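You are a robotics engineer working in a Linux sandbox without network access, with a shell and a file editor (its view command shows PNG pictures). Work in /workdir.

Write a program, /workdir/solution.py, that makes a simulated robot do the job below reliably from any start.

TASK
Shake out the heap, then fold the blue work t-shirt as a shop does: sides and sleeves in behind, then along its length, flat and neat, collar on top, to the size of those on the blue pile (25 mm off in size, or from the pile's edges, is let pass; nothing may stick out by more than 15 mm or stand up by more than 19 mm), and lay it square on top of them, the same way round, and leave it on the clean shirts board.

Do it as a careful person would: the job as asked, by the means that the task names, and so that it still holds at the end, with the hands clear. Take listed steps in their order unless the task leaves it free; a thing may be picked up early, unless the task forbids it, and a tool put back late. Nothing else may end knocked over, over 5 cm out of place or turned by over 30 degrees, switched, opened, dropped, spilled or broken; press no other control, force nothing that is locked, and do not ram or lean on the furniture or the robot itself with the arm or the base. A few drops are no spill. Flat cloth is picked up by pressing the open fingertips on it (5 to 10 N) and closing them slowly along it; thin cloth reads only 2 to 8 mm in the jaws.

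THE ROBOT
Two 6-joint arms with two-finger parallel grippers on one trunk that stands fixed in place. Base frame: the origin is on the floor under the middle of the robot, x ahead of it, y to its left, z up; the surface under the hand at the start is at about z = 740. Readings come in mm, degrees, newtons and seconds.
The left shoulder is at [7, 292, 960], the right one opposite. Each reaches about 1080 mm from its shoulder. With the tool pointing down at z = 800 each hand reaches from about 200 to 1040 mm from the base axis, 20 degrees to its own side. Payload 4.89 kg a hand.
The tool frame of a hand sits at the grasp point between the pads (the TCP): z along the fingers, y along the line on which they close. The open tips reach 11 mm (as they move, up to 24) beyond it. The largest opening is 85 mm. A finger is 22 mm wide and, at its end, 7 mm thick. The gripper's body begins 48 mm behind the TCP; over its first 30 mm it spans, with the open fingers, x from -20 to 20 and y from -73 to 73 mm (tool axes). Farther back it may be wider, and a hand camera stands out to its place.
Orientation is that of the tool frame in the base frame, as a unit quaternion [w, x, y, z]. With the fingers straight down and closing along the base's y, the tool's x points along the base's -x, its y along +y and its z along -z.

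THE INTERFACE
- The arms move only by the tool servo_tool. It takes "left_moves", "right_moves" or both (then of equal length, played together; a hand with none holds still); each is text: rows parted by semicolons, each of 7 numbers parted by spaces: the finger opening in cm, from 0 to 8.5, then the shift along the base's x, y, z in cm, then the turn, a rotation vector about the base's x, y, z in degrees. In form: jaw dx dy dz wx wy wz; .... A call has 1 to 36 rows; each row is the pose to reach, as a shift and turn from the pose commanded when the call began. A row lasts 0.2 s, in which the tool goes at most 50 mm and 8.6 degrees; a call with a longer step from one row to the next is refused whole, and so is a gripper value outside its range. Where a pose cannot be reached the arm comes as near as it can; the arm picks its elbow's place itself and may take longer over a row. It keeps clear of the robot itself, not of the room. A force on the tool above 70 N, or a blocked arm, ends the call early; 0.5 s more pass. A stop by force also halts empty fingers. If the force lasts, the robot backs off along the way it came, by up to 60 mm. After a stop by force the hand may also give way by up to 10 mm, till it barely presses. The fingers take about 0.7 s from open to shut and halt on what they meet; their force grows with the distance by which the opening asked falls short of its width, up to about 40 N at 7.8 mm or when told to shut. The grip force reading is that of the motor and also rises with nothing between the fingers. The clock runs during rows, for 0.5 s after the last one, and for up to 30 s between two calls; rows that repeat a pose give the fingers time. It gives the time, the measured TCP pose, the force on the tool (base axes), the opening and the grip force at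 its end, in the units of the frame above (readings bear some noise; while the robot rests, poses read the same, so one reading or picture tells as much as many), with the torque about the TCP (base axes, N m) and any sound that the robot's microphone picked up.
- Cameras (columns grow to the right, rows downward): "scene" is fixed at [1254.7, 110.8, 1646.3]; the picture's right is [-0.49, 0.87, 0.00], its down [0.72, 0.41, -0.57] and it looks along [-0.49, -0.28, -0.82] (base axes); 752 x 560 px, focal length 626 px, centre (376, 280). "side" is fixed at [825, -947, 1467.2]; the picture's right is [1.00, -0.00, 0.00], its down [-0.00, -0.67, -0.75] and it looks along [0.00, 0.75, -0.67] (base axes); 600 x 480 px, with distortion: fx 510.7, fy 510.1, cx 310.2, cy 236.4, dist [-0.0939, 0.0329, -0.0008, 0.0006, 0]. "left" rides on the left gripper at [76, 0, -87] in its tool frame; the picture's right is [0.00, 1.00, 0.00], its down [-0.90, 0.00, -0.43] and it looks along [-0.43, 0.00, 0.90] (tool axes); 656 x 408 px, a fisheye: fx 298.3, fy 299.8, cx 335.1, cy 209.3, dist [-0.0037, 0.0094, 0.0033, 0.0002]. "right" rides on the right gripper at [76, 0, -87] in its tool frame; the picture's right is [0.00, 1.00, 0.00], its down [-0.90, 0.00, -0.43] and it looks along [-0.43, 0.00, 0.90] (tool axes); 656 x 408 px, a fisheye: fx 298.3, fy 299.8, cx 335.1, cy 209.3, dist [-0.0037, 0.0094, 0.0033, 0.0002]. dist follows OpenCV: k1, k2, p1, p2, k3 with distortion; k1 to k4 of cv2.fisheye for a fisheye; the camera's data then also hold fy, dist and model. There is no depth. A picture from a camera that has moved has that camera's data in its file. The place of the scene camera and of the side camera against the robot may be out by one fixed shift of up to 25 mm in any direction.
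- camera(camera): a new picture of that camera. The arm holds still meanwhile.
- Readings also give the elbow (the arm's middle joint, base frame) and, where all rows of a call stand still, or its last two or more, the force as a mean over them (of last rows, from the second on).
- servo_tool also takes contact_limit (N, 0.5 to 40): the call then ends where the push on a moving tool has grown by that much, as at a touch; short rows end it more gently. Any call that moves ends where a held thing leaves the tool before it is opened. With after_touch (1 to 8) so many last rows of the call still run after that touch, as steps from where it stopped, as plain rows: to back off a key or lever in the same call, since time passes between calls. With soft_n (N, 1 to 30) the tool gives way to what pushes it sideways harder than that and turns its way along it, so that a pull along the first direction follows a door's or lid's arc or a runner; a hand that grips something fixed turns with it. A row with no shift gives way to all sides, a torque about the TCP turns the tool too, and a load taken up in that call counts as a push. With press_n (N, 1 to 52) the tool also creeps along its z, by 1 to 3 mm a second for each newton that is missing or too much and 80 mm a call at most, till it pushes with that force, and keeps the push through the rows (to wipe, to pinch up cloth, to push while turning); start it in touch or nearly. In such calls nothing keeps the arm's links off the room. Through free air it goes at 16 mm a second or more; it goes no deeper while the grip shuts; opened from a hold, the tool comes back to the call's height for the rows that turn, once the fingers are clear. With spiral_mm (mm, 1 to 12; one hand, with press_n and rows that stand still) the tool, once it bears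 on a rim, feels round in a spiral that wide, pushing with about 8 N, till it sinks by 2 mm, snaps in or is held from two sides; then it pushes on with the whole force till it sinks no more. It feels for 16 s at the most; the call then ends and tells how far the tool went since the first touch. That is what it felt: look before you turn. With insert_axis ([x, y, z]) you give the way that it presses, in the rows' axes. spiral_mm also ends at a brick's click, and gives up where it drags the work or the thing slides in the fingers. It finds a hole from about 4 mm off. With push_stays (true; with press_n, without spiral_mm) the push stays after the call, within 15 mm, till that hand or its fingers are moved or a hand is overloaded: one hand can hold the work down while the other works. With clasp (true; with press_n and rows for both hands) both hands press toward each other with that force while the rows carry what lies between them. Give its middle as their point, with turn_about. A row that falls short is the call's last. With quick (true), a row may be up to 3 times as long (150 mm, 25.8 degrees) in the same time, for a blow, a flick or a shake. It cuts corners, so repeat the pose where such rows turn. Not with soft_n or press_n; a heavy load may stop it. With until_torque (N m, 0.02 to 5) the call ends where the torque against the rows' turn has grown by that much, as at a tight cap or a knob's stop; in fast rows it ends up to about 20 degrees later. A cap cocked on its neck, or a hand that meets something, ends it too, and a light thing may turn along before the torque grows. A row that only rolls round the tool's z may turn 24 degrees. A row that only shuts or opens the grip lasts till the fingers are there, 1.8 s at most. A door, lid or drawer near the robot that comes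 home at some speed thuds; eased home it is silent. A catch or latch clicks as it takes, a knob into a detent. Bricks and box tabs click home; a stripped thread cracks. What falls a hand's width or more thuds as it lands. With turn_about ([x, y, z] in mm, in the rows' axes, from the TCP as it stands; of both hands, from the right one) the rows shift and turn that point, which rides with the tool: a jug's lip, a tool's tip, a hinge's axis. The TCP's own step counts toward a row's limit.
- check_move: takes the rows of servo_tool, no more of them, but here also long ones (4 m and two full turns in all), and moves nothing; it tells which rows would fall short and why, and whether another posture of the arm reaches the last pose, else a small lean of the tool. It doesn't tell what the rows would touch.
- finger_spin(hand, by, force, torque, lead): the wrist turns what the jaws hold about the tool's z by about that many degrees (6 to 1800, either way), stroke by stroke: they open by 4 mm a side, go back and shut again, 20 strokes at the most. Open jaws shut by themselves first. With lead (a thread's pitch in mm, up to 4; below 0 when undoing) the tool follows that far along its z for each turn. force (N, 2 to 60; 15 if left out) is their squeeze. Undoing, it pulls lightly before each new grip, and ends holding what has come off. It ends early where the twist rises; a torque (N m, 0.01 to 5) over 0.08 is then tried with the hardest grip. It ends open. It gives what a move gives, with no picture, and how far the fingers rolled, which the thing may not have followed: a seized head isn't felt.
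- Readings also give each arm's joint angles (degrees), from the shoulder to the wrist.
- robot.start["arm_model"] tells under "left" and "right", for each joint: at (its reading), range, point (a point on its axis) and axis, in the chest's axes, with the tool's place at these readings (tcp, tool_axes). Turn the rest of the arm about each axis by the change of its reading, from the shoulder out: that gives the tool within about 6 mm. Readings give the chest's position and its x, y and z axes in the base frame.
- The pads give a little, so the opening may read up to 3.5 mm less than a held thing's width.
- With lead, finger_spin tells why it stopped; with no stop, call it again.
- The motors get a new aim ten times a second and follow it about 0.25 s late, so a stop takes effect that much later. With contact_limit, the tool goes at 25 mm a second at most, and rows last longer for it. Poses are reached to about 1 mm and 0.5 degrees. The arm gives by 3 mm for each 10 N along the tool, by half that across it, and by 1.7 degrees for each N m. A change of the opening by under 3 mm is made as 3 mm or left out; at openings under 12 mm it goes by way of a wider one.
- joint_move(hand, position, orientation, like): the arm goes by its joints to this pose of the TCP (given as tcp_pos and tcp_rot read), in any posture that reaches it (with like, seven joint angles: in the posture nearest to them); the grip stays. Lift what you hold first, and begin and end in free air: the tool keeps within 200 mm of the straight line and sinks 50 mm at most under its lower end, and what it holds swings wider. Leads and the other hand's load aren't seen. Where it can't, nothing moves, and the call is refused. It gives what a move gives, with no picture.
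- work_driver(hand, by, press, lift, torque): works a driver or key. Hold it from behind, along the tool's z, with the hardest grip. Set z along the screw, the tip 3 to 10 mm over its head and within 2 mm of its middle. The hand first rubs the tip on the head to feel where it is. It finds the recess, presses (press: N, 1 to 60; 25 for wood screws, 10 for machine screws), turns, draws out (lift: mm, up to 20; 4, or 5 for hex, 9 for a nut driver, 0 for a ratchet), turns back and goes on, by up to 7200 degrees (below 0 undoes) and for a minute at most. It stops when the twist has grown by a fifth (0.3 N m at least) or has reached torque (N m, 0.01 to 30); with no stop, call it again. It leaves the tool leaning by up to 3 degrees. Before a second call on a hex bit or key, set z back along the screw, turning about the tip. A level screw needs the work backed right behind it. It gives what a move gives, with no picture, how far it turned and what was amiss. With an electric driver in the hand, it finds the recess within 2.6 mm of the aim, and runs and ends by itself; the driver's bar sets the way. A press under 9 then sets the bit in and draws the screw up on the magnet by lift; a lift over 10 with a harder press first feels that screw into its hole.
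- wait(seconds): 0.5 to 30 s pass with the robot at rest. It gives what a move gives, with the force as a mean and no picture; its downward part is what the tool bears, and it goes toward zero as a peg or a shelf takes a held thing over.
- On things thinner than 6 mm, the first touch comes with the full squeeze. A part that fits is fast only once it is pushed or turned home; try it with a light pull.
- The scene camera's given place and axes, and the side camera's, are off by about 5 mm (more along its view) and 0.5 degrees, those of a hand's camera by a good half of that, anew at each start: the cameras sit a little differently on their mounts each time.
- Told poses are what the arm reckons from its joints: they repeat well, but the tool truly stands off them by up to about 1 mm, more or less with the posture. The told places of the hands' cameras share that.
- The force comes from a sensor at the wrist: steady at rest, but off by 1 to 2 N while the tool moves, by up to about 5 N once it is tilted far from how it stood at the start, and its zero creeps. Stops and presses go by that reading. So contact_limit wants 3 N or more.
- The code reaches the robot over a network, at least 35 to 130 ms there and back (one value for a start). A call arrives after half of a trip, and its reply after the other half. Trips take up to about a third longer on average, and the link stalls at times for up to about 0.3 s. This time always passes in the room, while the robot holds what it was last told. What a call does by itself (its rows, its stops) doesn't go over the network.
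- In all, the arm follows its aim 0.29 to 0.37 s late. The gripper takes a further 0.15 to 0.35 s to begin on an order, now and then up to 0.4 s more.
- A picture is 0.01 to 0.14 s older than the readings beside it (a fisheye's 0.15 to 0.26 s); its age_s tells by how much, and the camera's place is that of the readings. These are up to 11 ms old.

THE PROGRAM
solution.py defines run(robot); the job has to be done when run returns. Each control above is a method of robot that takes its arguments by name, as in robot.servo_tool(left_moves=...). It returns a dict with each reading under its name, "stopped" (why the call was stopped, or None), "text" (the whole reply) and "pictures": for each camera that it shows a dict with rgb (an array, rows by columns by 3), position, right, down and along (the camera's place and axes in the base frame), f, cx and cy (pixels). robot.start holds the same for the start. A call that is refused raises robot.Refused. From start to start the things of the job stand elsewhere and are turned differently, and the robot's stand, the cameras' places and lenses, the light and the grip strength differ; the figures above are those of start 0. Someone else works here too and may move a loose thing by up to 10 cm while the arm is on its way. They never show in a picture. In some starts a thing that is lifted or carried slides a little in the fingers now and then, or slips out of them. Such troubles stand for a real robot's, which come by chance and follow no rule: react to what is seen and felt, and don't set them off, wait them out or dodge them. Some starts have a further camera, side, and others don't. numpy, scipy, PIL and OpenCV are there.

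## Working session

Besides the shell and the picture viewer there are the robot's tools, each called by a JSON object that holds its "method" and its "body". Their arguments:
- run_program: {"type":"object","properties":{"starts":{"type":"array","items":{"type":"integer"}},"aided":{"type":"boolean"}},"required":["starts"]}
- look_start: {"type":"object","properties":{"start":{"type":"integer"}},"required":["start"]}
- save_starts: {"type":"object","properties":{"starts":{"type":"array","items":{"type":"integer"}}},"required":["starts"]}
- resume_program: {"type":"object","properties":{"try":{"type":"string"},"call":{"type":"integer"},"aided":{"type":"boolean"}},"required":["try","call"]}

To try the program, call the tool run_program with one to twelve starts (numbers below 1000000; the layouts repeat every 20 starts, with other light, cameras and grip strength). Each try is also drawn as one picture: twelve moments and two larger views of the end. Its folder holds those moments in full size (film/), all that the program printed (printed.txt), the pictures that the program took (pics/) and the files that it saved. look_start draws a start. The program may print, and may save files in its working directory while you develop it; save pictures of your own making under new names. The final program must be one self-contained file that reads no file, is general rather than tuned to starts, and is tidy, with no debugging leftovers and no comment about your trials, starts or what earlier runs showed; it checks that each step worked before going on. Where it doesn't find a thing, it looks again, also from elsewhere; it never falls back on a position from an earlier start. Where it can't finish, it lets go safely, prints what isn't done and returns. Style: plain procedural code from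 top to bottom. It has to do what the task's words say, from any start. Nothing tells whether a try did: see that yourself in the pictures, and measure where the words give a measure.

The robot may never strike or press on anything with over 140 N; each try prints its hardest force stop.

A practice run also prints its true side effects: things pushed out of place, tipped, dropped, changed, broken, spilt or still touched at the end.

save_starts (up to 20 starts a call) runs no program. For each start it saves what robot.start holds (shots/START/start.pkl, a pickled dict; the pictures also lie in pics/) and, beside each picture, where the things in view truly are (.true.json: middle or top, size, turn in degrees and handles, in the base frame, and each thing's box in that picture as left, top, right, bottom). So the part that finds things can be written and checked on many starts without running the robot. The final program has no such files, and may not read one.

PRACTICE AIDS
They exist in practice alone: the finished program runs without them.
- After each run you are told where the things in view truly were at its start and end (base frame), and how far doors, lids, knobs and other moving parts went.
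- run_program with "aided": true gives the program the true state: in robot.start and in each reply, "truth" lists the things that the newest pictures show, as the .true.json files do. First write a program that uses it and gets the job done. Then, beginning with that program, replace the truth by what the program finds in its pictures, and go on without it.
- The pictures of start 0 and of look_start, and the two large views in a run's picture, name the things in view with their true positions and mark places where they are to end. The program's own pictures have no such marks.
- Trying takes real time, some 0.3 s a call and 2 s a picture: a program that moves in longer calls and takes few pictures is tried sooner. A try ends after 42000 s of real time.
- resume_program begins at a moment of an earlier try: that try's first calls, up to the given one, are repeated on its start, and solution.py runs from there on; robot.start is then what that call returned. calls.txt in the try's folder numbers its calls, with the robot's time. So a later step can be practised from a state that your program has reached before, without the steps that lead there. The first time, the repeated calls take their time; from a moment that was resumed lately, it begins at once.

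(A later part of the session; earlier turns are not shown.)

```bash
cd /workdir; cat dev/dbg.py dev/mk.sh dev/x7.py dev/c1.py; echo ------; cat sim/fin.py sim/cfg.py; echo -----; cat /tmp/t1.py /tmp/t2.py; echo ----; cat sim/world.py
```

```text
# ---- development helpers
import time, traceback, os
IDS={0: (556, 70, 587), 1: (554, 85, 508), 2: (601, 135, 620), 3: (548, 121, 538), 4: (550, 106, 518), 5: (589, 113, 600), 6: (553, 97, 572), 7: (550, 106, 518), 8: (538, 156, 585), 9: (650, 181, 572), 10: (592, 139, 568), 11: (549, 111, 548), 12: (605, 155, 549), 13: (556, 73, 569), 14: (549, 115, 664), 15: (541, 148, 538), 16: (540, 153, 517), 17: (557, 63, 504), 18: (576, 174, 699), 19: (554, 86, 647)}
VAR={}; D=SimpleNamespace(n=0,im=None,k=0,file=None,limit=1e9,tr=None)
class Enough(BaseException): pass
def begin(robot):
    D.t0=time.time(); D.file=open('log.txt','w'); D.cpu=time.process_time()
    name=os.path.basename(os.getcwd()); D.start=int(name.split('start')[1]) if 'start' in name else 0
    VAR.update(variant(D.start)); note(name,VAR,time.strftime('%H:%M:%S'))
def note(*a): print('     ',*a,file=D.file,flush=True)
def log(tag='',cam=None):
    import inspect
    D.n+=1; r={**S.last,**(cam or {})}; who='>'.join(f.function for f in inspect.stack(0)[2:5][::-1] if f.function not in('run','work','<listcomp>','<module>','send'))
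    extra=[l for l in r['text'].split('\n') if not l.startswith(('t:','left_','right_','chest','left joints','right joints','truth'))] if 'photo' not in str(tag) else []
    if cam: print(f"{D.n:3d} {tag}",file=D.file,flush=True)
    else: print(f"{D.n:3d} [{time.time()-D.t0:5.0f}s t={r['t']:.1f}] {who} {tag or ''}", *(f"{h[0]}:{np.round(here(h)[:6]).astype(int).tolist()} F{np.round(r[h+'_wrist_force'],1).tolist()} w{r[h+'_width']} g{r[h+'_finger_force']:.0f}".replace(', ',',') for h in HANDS),*extra,file=D.file,flush=True)
    t=r.get('truth') or []; t=t['things'] if isinstance(t,dict) else t
    for x in t:
        if 'own_corners' in x and 'photo' in str(tag): note('   T',str(np.array(x['own_corners']+[x['neck']]).astype(int).tolist()).replace(', ',','),x['lies_open'],x['top_z'])
    if r['t']>VAR.get('limit',1e9): raise Enough()
def peek(*cams):
    for c in cams:
        if c in S.robot.start['pictures'] or c!='side':
            try: log('photo '+c,S.robot.camera(camera=c))
            except S.robot.Refused: pass
def show(tone,patch):
    D.k+=1; D.name=f'map{D.k:02d}_{D.n:03d}.png'; D.im=np.ascontiguousarray(np.clip(tone[...,::-1]*160,0,255).astype(np.uint8))
    cv2.drawContours(D.im,cv2.findContours(np.uint8(patch),cv2.RETR_EXTERNAL,cv2.CHAIN_APPROX_NONE)[0],-1,(0,255,255),1); mark()
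def glance(tone,found):
    D.k+=1; im=np.ascontiguousarray(np.clip(tone[...,::-1]**.6*220,0,255).astype(np.uint8))
    for f in found: cv2.drawContours(im,cv2.findContours(np.uint8(f),cv2.RETR_EXTERNAL,cv2.CHAIN_APPROX_NONE)[0],-1,(0,255,255),1)
    D.side=im[::-1,::-1]; cv2.imwrite(f'tip{D.k:02d}_{D.n:03d}.png',D.side)
def mark(*pts,size=3):
    if D.im is None: return
    for p in pts: cv2.circle(D.im,tuple(int(round(v)) for v in ((p-CORNER)/CELL)[::-1]),size,(0,0,255),-1)
    cv2.imwrite(D.name,D.im[::-1,::-1])
def variant(k): return {}
work=run
def run(robot):
    try: work(robot)
    except Enough: note('time limit')
    except Exception: note(traceback.format_exc()); print(traceback.format_exc()[-300:])
    note('end',time.strftime('%H:%M:%S'),'cpu',round(time.process_time()-D.cpu,1))
#!/bin/sh
# mk.sh [extra.py]: development build of solution.py
cd /workdir; cat dev/prog.py dev/dbg.py $1 > solution.py
def variant(k):
    i=[100,103,104,109,112,113,114,115,116,117,118,119].index(k)
    return dict(limit=215,wide=70,inset=[58,45,58,30][i%4],squeegee=int(i%3!=2),open=[36,48][i//2%2],span=[0,-15][i//6])

def fold_c(grips, az, down=55):
    length = S.size[0]
    span = np.linalg.norm(grips[0] - grips[1]) + VAR.get('pull', 0)
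    top = (grips[0] + grips[1]) / 2
    ahead = heading(S.pile.yaw)
    hang = SHIRT_LENGTH - down - PINCH / 2
    pinch(left=(grips[0], az), right=(grips[1], az))

    def both(*points):
        return {hand: [spot(*(middle + SIDE[hand] * span / 2 * heading(angle)), height, angle,
                            lean * ahead) for middle, height, angle, lean in points] for hand in HANDS}

    def on_pile(along, height, lean=0):
        return S.pile.middle + along * ahead, S.top + height, S.pile.yaw + 90, lean

    upper = length - 5 - down - PINCH / 2
    hem = -length / 2 + hang - upper - VAR.get('loop', 13)
    start = on_pile(hem + VAR.get('lead', 10), hang + 30, 55)
    move(40, **both((top, 50, az, 0), (top + (0, 60), 300, az + 10, 5), (top + (-20, 20), 560, az + 40, 25), (top + (0, -40), start[1], az + 70, 45)))
    peek("scene", "side")
    move(35, rest=3, **both(start))
    peek("scene", "side")
    move(35, **both(on_pile(hem + VAR.get('lead', 10), hang - 5, 55), on_pile(-length / 2 + VAR.get('back', 15), upper + VAR.get('th', 5), 20)))
    peek("scene", "side")
    end = -length / 2 + upper
    move(35, **both(on_pile(-length / 2 + 130, upper - 45, 20), on_pile(end - 12, 75, 35), on_pile(end, 20, 35)))
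    peek("scene", "side")
    let_go(*HANDS, opening=36, back=45)
    move(**{hand: [changed(here(hand), 70 * Z)] for hand in HANDS})
------
"""harness: h=setup(...); run program parts directly on my cloth model"""
import sys,os,time; sys.path[:0]=['/workdir/sim','/workdir/dev']
from world import *; from mont import mont
def setup(tag,layers=1,bend=.8,pile=(745,-240,4),extra='',var={},k=0,**kw):
    d=f'/tmp/w/{tag}_start{k}'; os.system(f'rm -rf {d}'); os.makedirs(d); os.chdir(d)
    W=World(k,layers=layers,bend=bend,**kw); G={}; exec(open('/workdir/dev/prog.py').read()+open('/workdir/dev/dbg.py').read()+(open('/workdir/'+extra).read() if extra else ''),G)
    G['variant']=lambda k:var; S=G['S']; S.robot,S.last=W,W.start; S.jaw={h:85. for h in SIDE}; G['begin'](W)
    S.edge,S.size,S.rim,S.top,S.collar_y=587.,(372.,286.),39.,48.,-55.; S.clear=-90.; setpile(W,G,pile)
    W.ims=[]; G['peek']=lambda *c:W.ims.append(np.hstack([i[:308,108:412] for i in W.shots(kinds='fs')]))
    G['move'](75,left=[G['over_table'](500)],right=[G['over_table'](100)])
    return W,G,S
def setpile(W,G,pile):
    a=np.radians(pile[2]); W.board=[pile[0]+8*np.cos(a),pile[1]+8*np.sin(a),pile[2]]; G['S'].pile=G['SimpleNamespace'](middle=np.array(pile[:2],float),yaw=pile[2],length=372,width=286)
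def heights(W,middle,yaw,floor,half=(260,200)):
    c=W.c; a=np.radians(yaw); l=(c.x[:,:2]-middle)@np.array([[np.cos(a),-np.sin(a)],[np.sin(a),np.cos(a)]]); w,h=half[1],half[0]
    P=v4(np.c_[(half[1]-l[:,1])/2,(half[0]-l[:,0])/2,2000-c.x[:,2]]); zb=np.full((h,w),1e5,np.float32); out=aligned((h*w,4)); idb=np.full(h*w,-1,np.int32)
    raster(P,v4(c.uv),c.T,len(c.T),zb,out,idb,w,h); H=np.where(zb<1e4,2000-zb-floor,np.nan); m=~np.isnan(H)
    im=cv2.applyColorMap(np.uint8(np.clip(np.nan_to_num(H)/40,0,1)*255),cv2.COLORMAP_JET); im[~m]=255
    return l,H,cv2.resize(im,None,fx=2,fy=2,interpolation=cv2.INTER_NEAREST)
def score(W,S,name=''):
    l,H,im=heights(W,S.pile.middle,S.pile.yaw,788); cv2.rectangle(im,(200-143,260-186),(200+143,260+186),(0,0,0),1)
    rows=[H[(260-a)//2] for a in(140,70,0,-70,-140)]; ed=[(200-2*np.where(~np.isnan(r))[0][[0,-1]]).tolist() if (~np.isnan(r)).any() else None for r in rows]
    print(name,'along',l[:,0].min().round(),l[:,0].max().round(),'across',l[:,1].min().round(),l[:,1].max().round(),ed,'top',round(np.nanmax(H)),'median',round(np.nanmedian(H)),'mean z',W.c.x[:,2].mean().round(1),flush=True)
    a=np.radians(S.pile.yaw); top=W.draw(view((*S.pile.middle,1788),(*S.pile.middle,788),f=1000,w=400,h=520,up=(np.cos(a),np.sin(a),0)))[:,:,::-1]
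    W.ims.append(np.hstack([top,im])); return l,H
def strip(W,name=''):
    c=W.c; mid=np.array([c.at(0,13)[0],c.at(0,13)[1]+330]); l,H,im=heights(W,mid,-90,740,(400,200))
    ed=[(200-2*np.where(~np.isnan(r))[0][[-1,0]]).tolist() for r in[H[(400-343+a)//2] for a in(60,170,280,372,500,660)] if (~np.isnan(r)).any()]
    print(name,'strip',mid.round(),ed,'top',round(np.nanmax(H)),'median',round(np.nanmedian(H)),'mean z',W.c.x[:,2].mean().round(1),'T',np.round(W.truth()[0]['own_corners']).astype(int).tolist(),flush=True)
    under=W.draw(view((*mid,-260),(*mid,740),f=1000,w=800,h=400,up=(-1,0,0)))if 0 else 0
    W.ims.append(np.ascontiguousarray(np.rot90(im,-1)))
def save(W,name,cols=4,w=480): mont(W.ims,f'/workdir/v/{name}.png',cols,w)
CFG={'a':dict(bend=.4,comp=.02,h=3.),'b':dict(bend=.4,comp=.005,h=3.),'c':dict(bend=.3,comp=.03,h=3.,cell=16),'d':dict(bend=.15,comp=.01,h=3.,ks=80.),'e':dict(layers=2,bend=.2,comp=.01,h=3.)}
-----
import sys; sys.path.insert(0,'/workdir/sim'); from fin import *; from cfg import CFG
n=sys.argv[1]; t0=time.time(); W,G,S=setup(f't{n}',pile=(900,-400,0),**CFG[n]); vec=G['vec']
W.c.flat((860,-45),90); W.still=0; W.wait(.5)
G['fold_sides']((vec(860-143,-45+33+18),90),(vec(860-143,-45+670),-90)); W.wait(1); strip(W,f'{n} {time.time()-t0:.0f}s')
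np.save(f'/workdir/sim/strip_{n}.npy',W.c.x); save(W,f't{n}',2,600)
import sys; sys.path.insert(0,'/workdir/sim'); from fin import *
tag,kind=sys.argv[1:3]; var=eval(sys.argv[3]); bend=var.get('bend',.8); NL=var.get('NL',1)
W,G,S=setup(tag,NL,bend,pile=(735,-160 if kind=='C' else -245,4),extra='dev/c1.py',var=var); vec=G['vec']
W.c.x[:]=np.load(f'/workdir/sim/strip{NL}_{bend}.npy'); W.c.x[:,1]+=75*(kind=='C'); W.still=0; W.wait(.3); x,y=W.c.at(0,13)[:2]-(0,13)
if kind=='C': g=var.get('g',115); d=var.get('d',55); G['fold_c']([vec(x+g,y+d),vec(x-g,y+d)],0,d)
else: g=135-var.get('inset',45); G['fold_onto_pile']([vec(x+g,y+372),vec(x-g,y+372)],0)
W.wait(.6); score(W,S,tag); np.save(f'/tmp/w/{tag}.npy',W.c.x); save(W,tag,3,600)
----
"""stand-in robot with my cloth model and a plain renderer"""
import sys; sys.path[:0]=['/workdir/sim','/workdir/dev']
from cloth import *; from mock import *; from geo import project
import json
TEX=np.zeros((700,800),np.uint8); cv2.putText(TEX,'CHAIR REPAIRS',(310,305),0,.8,255,3); cv2.polylines(TEX,[np.array([[425,150],[420,215],[375,215],[400,215],[400,255],[370,268],[400,255],[430,268]])],0,255,9)
RIB=np.zeros((700,800),np.uint8); cv2.ellipse(RIB,(400,0),(78,72),0,0,180,255,3); cv2.ellipse(RIB,(400,0),(98,92),0,0,180,255,2)
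SEAM=np.zeros((700,800),np.uint8)
for g in(1,-1): cv2.line(SEAM,(400+g*208,65),(400+g*237,272),255,2)
def rays(p):
    h,w=p['rgb'].shape[:2]; u,v=np.meshgrid((np.arange(w)-p['cx'])/p['f'],(np.arange(h)-p['cy'])/p.get('fy',p['f']))
    if p.get('model')=='fisheye':
        r=np.hypot(u,v)+1e-9; t=r.copy(); k=p['dist']
        for _ in range(4): q=t*t; t=r/(1+q*(k[0]+q*(k[1]+q*(k[2]+q*k[3]))))
        u,v,z=u/r*np.sin(t),v/r*np.sin(t),np.cos(t)
    else: z=np.ones_like(u)
    d=u[...,None]*p['right']+v[...,None]*p['down']+z[...,None]*p['along']; return d/np.linalg.norm(d,axis=2,keepdims=True)
def view(eye,at,w=480,h=400,f=520,up=(0,0,1)):
    a=np.subtract(at,eye)*1.; a/=np.linalg.norm(a); r=np.cross(a,up); r/=np.linalg.norm(r)
    return dict(rgb=np.zeros((h,w,3)),position=np.array(eye,float),along=a,right=r,down=np.cross(a,r),f=f,cx=w/2,cy=h/2)
PILE=np.array([(-186,-143),(153,-143),(186,-78),(173,0),(186,78),(153,143),(-186,143)],np.float32)
class World(Mock):
    def __init__(s,k,**kw):
        s.c=Cloth(**kw); s.c.flat((900,0),90); s.grip={h:[] for h in SIDE}; s.F={h:np.zeros(3) for h in SIDE}; s.film=[]; s.every=0; s.still=0; s.all_layers=True
        th=[t for f in('scene','side') for t in(json.load(open(f'/workdir/shots/{k}/pics/000_{f}.true.json'))['things'] if f in pickle.load(open(f'/workdir/shots/{k}/start.pkl','rb'))['pictures'] else [])]
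        b=[t for t in th if 'board' in t['name']][0]; s.board=[*b['top'][:2],(b['yaw']+180)%180-90]
        super().__init__(k); s.q={h:s.p[h].copy() for h in SIDE}; s.Q=copy.deepcopy(s.R); s.ww=dict(s.w); s.hist=[]; s.tf=0
    def truth(s):
        c=s.c; P=c.x[:,:3]
        return [dict(name='blue work t-shirt',centre=P.mean(0).tolist(),top_z=int(P[:,2].max()),lies_open=0,neck=c.at(0,13).tolist(),own_corners=[c.at(*p).tolist() for p in[(237,688),(-237,688),(-347,160),(347,160)]])]
    def width(s,h): return max(s.ww[h],3.) if s.grip[h] else s.ww[h]
    def reply(s,*a,**k):
        r=super().reply(*a,**k)
        for h in SIDE: r[h+'_wrist_force']=list(s.F[h]); r[h+'_finger_force']=38. if s.w[h]<1 else 0.
        return r
    def take(s,h):
        P,R,w=s.q[h],s.Q[h],s.ww[h]; out=[]; tip=P+R[:,2]*(24.2-57+np.sqrt(57**2-(w/2-5)**2)); floor=740
        a=np.radians(s.board[2]); d=tip[:2]-s.board[:2]
        if abs(d@(np.cos(a),np.sin(a)))<186 and abs(d@(-np.sin(a),np.cos(a)))<143: floor=788
        if tip[2]<floor+22:
            for e in(8,-8):
                for f in(0,.8,-.8):
                    o=tip+R[:,1]*f*w/2+R[:,0]*e; o[2]=floor+45; hits=s.c.ray(o,np.array([0,0,-1.]),0,46)
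                    for j,(t,i,b) in enumerate(hits):
                        up=s.c.h*(len(hits)-j-.5); out.append([i,b,None,np.array([e,np.sign(f)*(up+3),20-(w*.36+up if f==0 else 0)]),5000 if f==0 else 60])
        else:
            for e in(8,-8):
                for z in(18,0):
                    hits=s.c.ray(P+R[:,0]*e+R[:,2]*z,R[:,1],-w/2,w/2)
                    for j,(t,i,b) in enumerate(hits): out.append([i,b,None,np.array([e,(j-(len(hits)-1)/2)*s.c.h,z]),5000])
        for g in out: g[2]=R.T@(np.array(g[1])@s.c.x[s.c.T[g[0]],:3]-P)
        s.grip[h]=out; s.w0=getattr(s,'w0',{}); s.w0[h]=w
    def step(s,dt,kw):
        c=s.c; n=round(dt/.003); x,y,a=s.board; c.boxes=c.boxes[:2]+[((x,y,729),a,(198,153,20),.5),((x-8*np.cos(np.radians(a)),y-8*np.sin(np.radians(a)),748),a,(190,147,40),c.mu)]
        p0,R0,_=s.prev; rv={h:Rot.from_matrix(s.R[h]@R0[h].T).as_rotvec() for h in SIDE}; F={h:0 for h in SIDE}
        for i0 in range(0,n,5):
            m=min(5,n-i0); u=(i0+m)/n; Gi=[];Gw=[];A=[];B=[];own=[]
            def spots(h):
                f=min(1,s.ww[h]/s.w0[h]); f=np.array([f,f,1-np.sqrt(1-f*f)]); return np.array([s.q[h]+s.Q[h]@(g[2]*f+g[3]*(1-f)) for g in s.grip[h]])
            for h in SIDE:
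                if s.w[h]<s.ww[h]-1 and not s.grip[h] and (s.w[h]<12 or kw.get('press_n')) and s.ww[h]>12: s.take(h)
                if s.w[h]>12 and s.w[h]>s.ww[h] and s.grip[h] and s.ww[h]>8: s.grip[h]=[]; s.still=0
                if s.grip[h]: A+=list(spots(h))
                k=1-np.exp(-m*.003/.09); s.q[h]=s.q[h]+k*(p0[h]+u*(s.p[h]-p0[h])-s.q[h]); aim=cv2.Rodrigues(rv[h]*u)[0]@R0[h]
                s.Q[h]=cv2.Rodrigues(cv2.Rodrigues(aim@s.Q[h].T)[0]*k)[0]@s.Q[h]; s.ww[h]+=np.clip(s.w[h]-s.ww[h],-(60 if s.grip[h] else 120)*m*.003,120*m*.003)
                if s.grip[h]: B+=list(spots(h)); Gi+=[c.T[g[0]] for g in s.grip[h]]; Gw+=[(*g[1],g[4]/c.m) for g in s.grip[h]]; own+=[h]*len(s.grip[h])
            Gv=(np.array(B)-A)/(m*.003) if A else np.zeros((0,3))
            if abs(Gv).max(initial=0)>1 or np.percentile(abs(c.v),99)>12: s.still=0
            s.still+=m*.003
            if s.still<.4:
                a=(i32(Gi).reshape(-1,3),v4(np.reshape(Gw,(-1,4))),v4(np.reshape(A,(-1,3))),v4(Gv))
                for _ in range(m): f=c.step(*a)
                for h in SIDE: s.F[h]=s.F[h]*.8+.2*f[[o==h for o in own]].sum(0) if own else np.zeros(3)
        if s.every and s.t-s.tf>=s.every-.01: s.tf=s.t; s.film.append((s.t,c.x.copy(),copy.deepcopy(s.q),copy.deepcopy(s.Q),list(s.board)))
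    def draw(s,p,frame=None,tint=True):
        c=s.c; _,x,q,Q,board=frame or (0,c.x,s.q,s.Q,s.board); d=rays(p); o=p['position']; H,Wd=d.shape[:2]; im=np.zeros((H,Wd,3),np.float32); im[:]=(190,200,205); zb=np.full((H,Wd),1e5,np.float32)
        def plane(ax,v,col,inside=lambda P:True):
            t=(v-o[ax])/(d[...,ax]+1e-12); m=(t>0)&(t<zb)&inside(o+t[...,None]*d); im[m]=col; zb[m]=t[m]
        plane(2,0,(32,38,62)); plane(0,1400,(195,210,220)); plane(2,740,(150,155,150),lambda P:(abs(P[...,0]-985)<400)&(abs(P[...,1])<760))
        a=np.radians(board[2]); M=np.array([[np.cos(a),-np.sin(a)],[np.sin(a),np.cos(a)]])
        plane(2,749,(215,170,110),lambda P:(abs((P[...,:2]-board[:2])@M)<(195,150)).all(-1))
        def pile(P):
            l=(P[...,:2]-board[:2])@M+(8,0); v=abs(l[...,1]); return (l[...,0]>-186)&(v<143)&(l[...,0]<np.interp(v,[0,78,143],[173,186,153]))
        for z in(755,766,777): plane(2,z,(25,45,80),pile)
        plane(2,788,(84,116,150),pile)
        uv,ok=project(p,x[:,:3]); P=v4(np.c_[uv,np.where(ok,np.linalg.norm(x[:,:3]-o,axis=1),0)]); N=np.zeros((c.n,3)); tn=np.cross(x[c.T[:,1],:3]-x[c.T[:,0],:3],x[c.T[:,2],:3]-x[c.T[:,0],:3])
        for k in range(3): np.add.at(N,c.T[:,k],tn)
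        N/=np.linalg.norm(N,axis=1,keepdims=True)+1e-9; out=aligned((H*Wd,4)); idb=np.full(H*Wd,-1,np.int32); z0=zb.copy()
        raster(P,v4(np.c_[c.uv,abs(N@(.3,.35,.887))]),c.T,len(c.T),zb,out,idb,Wd,H); m=idb>=0; A=out[m]; front=idb[m]%2==0
        col=np.where(front[:,None]|(not tint),(84,116,150),(60,135,130)); ij=(np.clip(A[:,1],0,699).astype(int),np.clip(400-A[:,0],0,799).astype(int))
        outer=front&(c.layer[idb[m]//2]==0); col[outer&(TEX[ij]>0)]=235; col[(outer&(RIB[ij]>0))|(SEAM[ij]>0)]=(45,75,115); im.reshape(-1,3)[m]=col*(.55+.5*A[:,2:3])*(1 if tint or p['along'][2]<-.3 else .6)
        if tint: u=out[:,:2].reshape(H,Wd,2); im[((cv2.dilate(u,np.ones((2,2)))-cv2.erode(u,np.ones((2,2)))).max(2)>22)&m.reshape(H,Wd)]*=.5
        im=np.clip(im,0,255).astype(np.uint8)
        for h in SIDE:
            for g in(1,-1):
                w=(s.ww[h] if frame is None else 4)/2+4; e,ok=project(p,[q[h]+Q[h]@(0,g*w,20),q[h]+Q[h]@(0,g*(w+8),-48)])
                if ok.all(): cv2.line(im,*[tuple(v) for v in e.astype(int).tolist()],(25,25,25),int(np.clip(12*p['f']/np.linalg.norm(q[h]-o),2,40)))
        return im
    def servo_tool(s,**kw):
        if not kw.get('turn_about'): return super().servo_tool(**kw)
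        r=np.array([r.split() for r in kw['left_moves'].split(';')],float); piv=s.p['right']+kw['turn_about']; a=np.radians(s.board[2]); l=np.array([-np.sin(a),np.cos(a),0])
        p0={h:s.p[h]-l*((s.p[h]+24*s.R[h][:,2]-[*s.board[:2],0])@l-SIDE[h]*161) for h in SIDE}; print('clasp gaps',[round(float((s.p[h]-p0[h])@l*SIDE[h]),1) for h in SIDE]); out={}
        for h in SIDE: out[h+'_moves']='; '.join(' '.join(map(str,(0,*(piv+10*q[1:4]+Rot.from_rotvec(q[4:],degrees=True).apply(p0[h]-piv)-s.p[h])/10,*q[4:]))) for q in r)
        on=np.median(s.c.x[:,2])>775; st=s.step; s.step=lambda *a:None; Mock.servo_tool(s,**out); del s.step; s.q=copy.deepcopy(s.p); s.Q=copy.deepcopy(s.R)
        M=Rot.from_rotvec(r[-1,4:],degrees=True); s.board=[*(piv+10*r[-1,1:4]+M.apply([*s.board[:2],piv[2]]-piv))[:2],s.board[2]+r[-1,6]]
        if on: s.c.x[:,:3]=piv+10*r[-1,1:4]+M.apply(s.c.x[:,:3]-piv)
        return s.reply()
    def camera(s,camera):
        s.n+=1; p=dict(s.start['pictures'][camera])
        if camera in SIDE:
            R=s.Q[camera]; p.update(position=s.q[camera]+R@(76,0,-87),right=R[:,1],down=R@(-.903,0,-.43),along=R@(-.43,0,.903))
        p['rgb']=cv2.GaussianBlur(s.draw(p,tint=False),(0,0),.8); return {k:v for k,v in s.reply(pics={camera:p}).items() if k in('pictures','text','stopped','truth')}
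    def shots(s,frame=None,kinds='tf'):
        V={'t':view((850,200,2400),(850,200,740),f=760,w=520,h=340,up=(1,0,0)),'f':view((-1200,200,1500),(650,200,1100),f=760,w=520,h=340),'s':view((750,2300,1250),(750,200,1000),f=1000,w=520,h=340),'p':view((760,-245,2000),(760,-245,788),f=900,w=520,h=340,up=(0,1,0))}
        return [s.draw(V[k],frame)[:,:,::-1].copy() for k in kinds]
def f_(p): return p['f']
## shirt geometry (fitted): hem 475, length 650 from collar chord; (lateral,down): neck pt (78,0), shoulder seam (208,65), sleeve tip (372,177), cuff low (288,293), armpit (225,265). truth sleeve corner is 30 mm in from tip.
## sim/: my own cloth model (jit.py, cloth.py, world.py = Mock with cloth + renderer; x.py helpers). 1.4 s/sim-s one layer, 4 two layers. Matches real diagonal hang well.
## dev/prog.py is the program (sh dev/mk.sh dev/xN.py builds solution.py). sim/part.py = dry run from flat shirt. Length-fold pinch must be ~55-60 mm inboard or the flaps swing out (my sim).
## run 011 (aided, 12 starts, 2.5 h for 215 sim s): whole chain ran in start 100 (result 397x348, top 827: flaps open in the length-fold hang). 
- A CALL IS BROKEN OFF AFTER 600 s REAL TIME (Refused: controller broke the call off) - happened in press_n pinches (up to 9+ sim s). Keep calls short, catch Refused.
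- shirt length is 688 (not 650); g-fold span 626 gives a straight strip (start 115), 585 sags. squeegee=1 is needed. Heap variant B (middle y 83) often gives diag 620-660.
```

```bash
cd /workdir; ls runs/011_start100 runs/011_start100/pics runs/011_start100/film; cat runs/011_start100/log.txt | cut -c1-230 | tail -75
```

```text
runs/011_start100:
calls.txt
film
film.png
log.txt
map01_002.png
map02_006.png
map03_006.png
map04_006.png
map05_006.png
map06_006.png
map07_009.png
map16_047.png
map17_058.png
map18_068.png
map19_072.png
map20_079.png
map21_096.png
map22_105.png
pics
printed.txt
solution.py
tip08_016.png
tip09_018.png
tip10_020.png
tip11_022.png
tip12_031.png
tip13_033.png
tip14_035.png
tip15_037.png

runs/011_start100/film:
00_0s.png
01_18s.png
02_35s.png
03_54s.png
04_71s.png
05_91s.png
06_99s.png
07_117s.png
08_138s.png
09_166s.png
10_185s.png
11_202s.png

runs/011_start100/pics:
000_left.json
000_left.png
000_right.json
000_right.png
000_scene.json
000_scene.png
000_side.json
000_side.png
002_right.json
002_right.png
004_right.json
004_right.png
007_right.json
007_right.png
009_left.json
009_left.png
010_right.json
010_right.png
020_right.json
020_right.png
022_right.json
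022_right.png
025_right.json
025_right.png
027_right.json
027_right.png
029_right.json
029_right.png
039_left.json
039_left.png
041_left.json
041_left.png
044_left.json
044_left.png
046_left.json
046_left.png
048_left.json
048_left.png
054_scene.json
054_scene.png
059_right.json
059_right.png
066_scene.json
066_scene.png
067_side.json
067_side.png
072_left.json
072_left.png
073_right.json
073_right.png
079_scene.json
079_scene.png
080_side.json
080_side.png
085_left.json
085_left.png
086_right.json
086_right.png
087_scene.json
087_scene.png
088_side.json
088_side.png
090_right.json
090_right.png
099_right.json
099_right.png
103_left.json
103_left.png
104_right.json
104_right.png
106_scene.json
106_scene.png
107_side.json
107_side.png
109_scene.json
109_scene.png
110_side.json
110_side.png
112_scene.json
112_scene.png
113_side.json
113_side.png
117_right.json
117_right.png
118_scene.json
118_scene.png
119_side.json
119_side.png
127_right.json
127_right.png
128_scene.json
128_scene.png
129_side.json
129_side.png
 63 photo side
         T [[712,613,894],[664,600,1196],[655,53,1048],[718,79,794],[699,-34,1146]] 0.14 1282.0
 64 [ 5157s t=123.7] fold_sides>move  l:[636,575,16,-90,45,0] F[-3.5,-0.8,-1.0] w3.5 g40 r:[635,-8,16,90,45,0] F[-1.0,-1.4,3.5] w2.1 g38
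 65 [ 5220s t=125.6] fold_sides>let_go  l:[604,575,47,-90,45,0] F[-3.5,-0.9,-1.5] w23.4 g0 r:[603,-8,48,90,45,0] F[-1.1,-1.5,2.7] w24.1 g0
 66 [ 5225s t=127.9] measure_strip>see_shirt>move {'quick': True} l:[613,460,441,0,20,0] F[-0.9,-0.4,-0.7] w84.7 g0 r:[612,140,440,0,20,0] F[-1.1,-0.8,1.3] w84.7 g0
 67 photo left
         T [[840,609,741],[677,589,742],[850,53,747],[726,90,743],[759,-42,742]] 0.48 774.0
 68 photo right
         T [[840,609,741],[677,589,742],[850,53,747],[726,90,743],[759,-42,742]] 0.48 774.0
      collar [761. -61.  85.] error 2.37
      strip near [132, 131, 129, 127, 125, 121, 119, 117, 116, 114, 109, 108, 108, 107, 108, 108, 106, 107, 110, 111, 114, 118, 121, 124, 127, 131, 134, 137, 140, 143, 147, 150, 151, 154, 155, 158, 161] far [-148, -150, -149, -149
 69 photo scene
         T [[840,609,741],[677,589,742],[850,53,747],[726,90,743],[759,-42,742]] 0.48 774.0
 70 photo side
         T [[840,609,741],[677,589,742],[850,53,747],[726,90,743],[759,-42,742]] 0.48 774.0
 71 [ 5238s t=131.2] look_at_pile>over_pile>move {'quick': True} l:[612,400,440,0,20,-1] F[-2.1,-0.2,-0.8] w84.7 g0 r:[900,-370,400,90,10,1] F[-0.5,-0.9,0.8] w84.7 g0
 72 photo right
         T [[840,609,741],[677,589,742],[850,53,747],[726,90,743],[759,-42,742]] 0.48 774.0
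      pile 36.12153212583002 [ 937.5 -379.3] 15.9 368 284
      shift [ 738. -249.] 4 105 {'left': 12.375, 'right': 0.0}
 73 [ 5250s t=134.8] bring_board>shift_board>move {'quick': True} l:[788,-238,58,-74,11,-15] F[-1.2,0.1,0.7] w0.0 g31 r:[885,-577,56,106,-2,7] F[-0.3,0.0,-0.2] w0.0 g32
 74 [ 5259s t=137.7] bring_board>shift_board {'contact_limit': 8} l:[788,-238,5,-74,11,-15] F[-1.7,0.3,1.2] w0.0 g31 r:[885,-578,2,106,-2,7] F[-0.1,-0.2,0.3] w0.0 g32
 75 [ 5273s t=140.5] bring_board>shift_board {'press_n': 13, 'clasp': True} l:[795,-254,4,-74,11,-14] F[-7.0,13.0,2.8] w0.0 g30 r:[880,-564,3,105,-2,6] F[2.4,-13.9,-0.2] w0.0 g30
 76 [ 5297s t=144.0] bring_board>shift_board {'turn_about': [56.439894370855086, 186.82574511371672, 0.0]} l:[623,-96,4,-86,8,-17] F[-2.1,14.6,2.3] w0.0 g30 r:[643,-418,3,93,0,6] F[1.5,-14.7,0.2] w0.0 g30
 77 [ 5305s t=145.7] bring_board>shift_board>move  l:[620,-87,154,-86,8,-17] F[-1.5,0.0,0.8] w0.0 g31 r:[643,-426,153,94,-1,7] F[-0.2,-0.3,-0.5] w0.0 g33
 78 [ 5312s t=148.4] look_at_pile>over_pile>move {'quick': True} l:[612,400,441,0,20,0] F[-1.4,-0.3,-0.4] w84.7 g0 r:[718,-239,400,90,0,0] F[-0.2,0.2,-0.1] w85.0 g0
 79 photo right
         T [[840,609,741],[677,589,742],[850,53,747],[726,90,743],[759,-42,742]] 0.48 774.0
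      pile 36.12153212583002 [ 735.9 -249.9] 4.1 372 286
 80 [ 5379s t=152.7] fold_onto_pile>pinch>move {'quick': True} l:[852,305,4,-3,-8,1] F[0.5,0.3,1.8] w36.4 g0 r:[720,312,9,-3,30,-2] F[-1.3,-1.3,3.7] w36.0 g0
 81 [ 5915s t=161.8] fold_onto_pile>pinch>work_jaws {'press_n': 7} l:[852,305,5,-3,-8,0] F[0.9,-2.0,7.3] w3.1 g37 r:[721,312,9,-3,30,-1] F[-1.6,-0.1,7.1] w5.9 g5
 82 photo left
         T [[846,594,742],[684,582,742],[854,61,747],[727,92,741],[765,-37,742]] 0.46 774.0
 83 photo right
         T [[846,594,742],[684,582,742],[854,61,747],[727,92,741],[765,-37,742]] 0.46 774.0
 84 [ 6158s t=165.9] fold_onto_pile>move  l:[817,204,434,22,4,-6] F[-0.7,-0.5,0.3] w3.1 g37 r:[694,153,434,22,18,7] F[-0.9,-0.6,1.1] w2.8 g40
 85 photo scene
         T [[848,244,851],[631,146,867],[736,148,845],[808,201,867],[794,159,826]] 0.1 1190.0
 86 photo side
         T [[845,249,851],[628,163,868],[732,151,843],[806,204,866],[790,168,825]] 0.1 1189.0
 87 [ 6444s t=170.7] fold_onto_pile>move  l:[935,-169,427,94,46,-39] F[-5.8,0.1,-0.5] w3.1 g37 r:[946,-302,427,94,19,23] F[-1.2,-1.6,1.3] w2.8 g40
 88 photo scene
         T [[915,-130,827],[910,-349,859],[958,-281,834],[927,-182,845],[950,-221,813]] 0.1 1181.0
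 89 photo side
         T [[919,-132,826],[917,-357,859],[960,-281,833],[930,-182,844],[948,-222,813]] 0.1 1181.0
 90 [ 6794s t=177.3] fold_onto_pile>move  l:[565,-196,64,94,46,-4] F[-3.7,-1.0,-0.8] w3.1 g37 r:[574,-328,64,94,43,23] F[-1.1,-2.5,3.8] w2.8 g40
 91 photo scene
         T [[869,-103,789],[835,-365,799],[899,-295,789],[883,-170,789],[916,-214,789]] 0.32 827.0
 92 photo side
         T [[869,-103,789],[835,-364,799],[899,-295,789],[883,-170,789],[916,-214,789]] 0.32 827.0
 93 [ 6909s t=180.3] fold_onto_pile>let_go  l:[539,-194,88,94,46,-4] F[-3.5,-0.9,-1.3] w24.1 g0 r:[550,-340,88,94,43,23] F[-1.6,-3.2,3.2] w24.1 g0
 94 [ 6913s t=181.4] fold_onto_pile>move  l:[539,-194,158,94,46,-4] F[-3.9,-0.8,-1.5] w24.1 g0 r:[549,-340,157,94,43,23] F[-2.0,-2.5,3.8] w24.1 g0
 95 [ 6921s t=184.3] over_pile>move {'quick': True} l:[612,401,440,0,20,0] F[-1.3,-0.6,-0.8] w85.0 g0 r:[717,-239,400,90,0,0] F[-0.6,0.5,-0.2] w85.0 g0
 96 photo right
         T [[869,-103,789],[836,-365,798],[899,-295,789],[883,-170,789],[916,-214,790]] 0.32 827.0
      pile 51.12153212583002 [ 751.3 -250.8] 4.6 397 348
 97 photo scene
         T [[869,-103,789],[836,-365,798],[899,-295,789],[883,-170,789],[916,-214,790]] 0.32 827.0
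 98 photo side
         T [[869,-103,789],[836,-365,798],[899,-295,789],[883,-170,789],[916,-214,790]] 0.32 827.0
      shift [ 938. -379.] 16 103 {'left': 12.546875, 'right': 0.0}
 99 [ 6938s t=187.6] bring_board>shift_board>move {'quick': True} l:[621,-82,59,-86,8,-18] F[-2.0,0.7,1.1] w0.0 g30 r:[644,-434,57,94,-1,7] F[-0.3,-0.4,0.4] w0.0 g32
100 [ 6951s t=190.5] bring_board>shift_board {'contact_limit': 8} l:[621,-80,4,-86,8,-17] F[-1.4,0.7,1.5] w0.0 g31 r:[646,-434,3,94,-1,7] F[-0.4,-0.1,0.6] w0.0 g32
101 [ 6992s t=193.2] bring_board>shift_board {'press_n': 13, 'clasp': True} l:[623,-97,5,-86,8,-17] F[-3.2,13.8,4.6] w0.0 g30 r:[646,-418,3,94,0,6] F[0.7,-10.9,-0.2] w0.0 g30
102 [ 7183s t=196.7] bring_board>shift_board {'turn_about': [90.21493357524048, 170.36534366720278, 0.0]} l:[796,-253,4,-74,11,-15] F[-7.2,11.4,1.0] w0.0 g30 r:[883,-562,3,106,-2,6] F[2.5,-9.3,0.2] w0.0 g30
103 [ 7205s t=198.6] bring_board>shift_board>move  l:[793,-243,154,-74,12,-17] F[-2.1,0.0,0.9] w0.0 g31 r:[887,-571,153,106,-2,7] F[-0.2,-0.2,0.2] w0.0 g32
104 [ 7216s t=201.9] look_at_pile>over_pile>move {'quick': True} l:[612,400,439,0,20,1] F[-1.2,-0.6,-0.2] w85.0 g0 r:[900,-369,400,90,10,1] F[-0.4,-0.1,0.8] w85.0 g0
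105 photo right
         T [[1038,-209,790],[1059,-472,798],[1107,-390,789],[1066,-271,789],[1107,-308,790]] 0.32 827.0
      pile 36.12153212583002 [ 953.7 -379.7] 20.0 405 360
106 photo scene
         T [[1038,-209,790],[1059,-472,798],[1107,-390,789],[1066,-271,789],[1107,-308,790]] 0.32 827.0
107 photo side
         T [[1038,-209,790],[1059,-472,798],[1107,-390,789],[1066,-271,789],[1107,-308,790]] 0.32 827.0
      end 12:01:27 cpu 6.1
```

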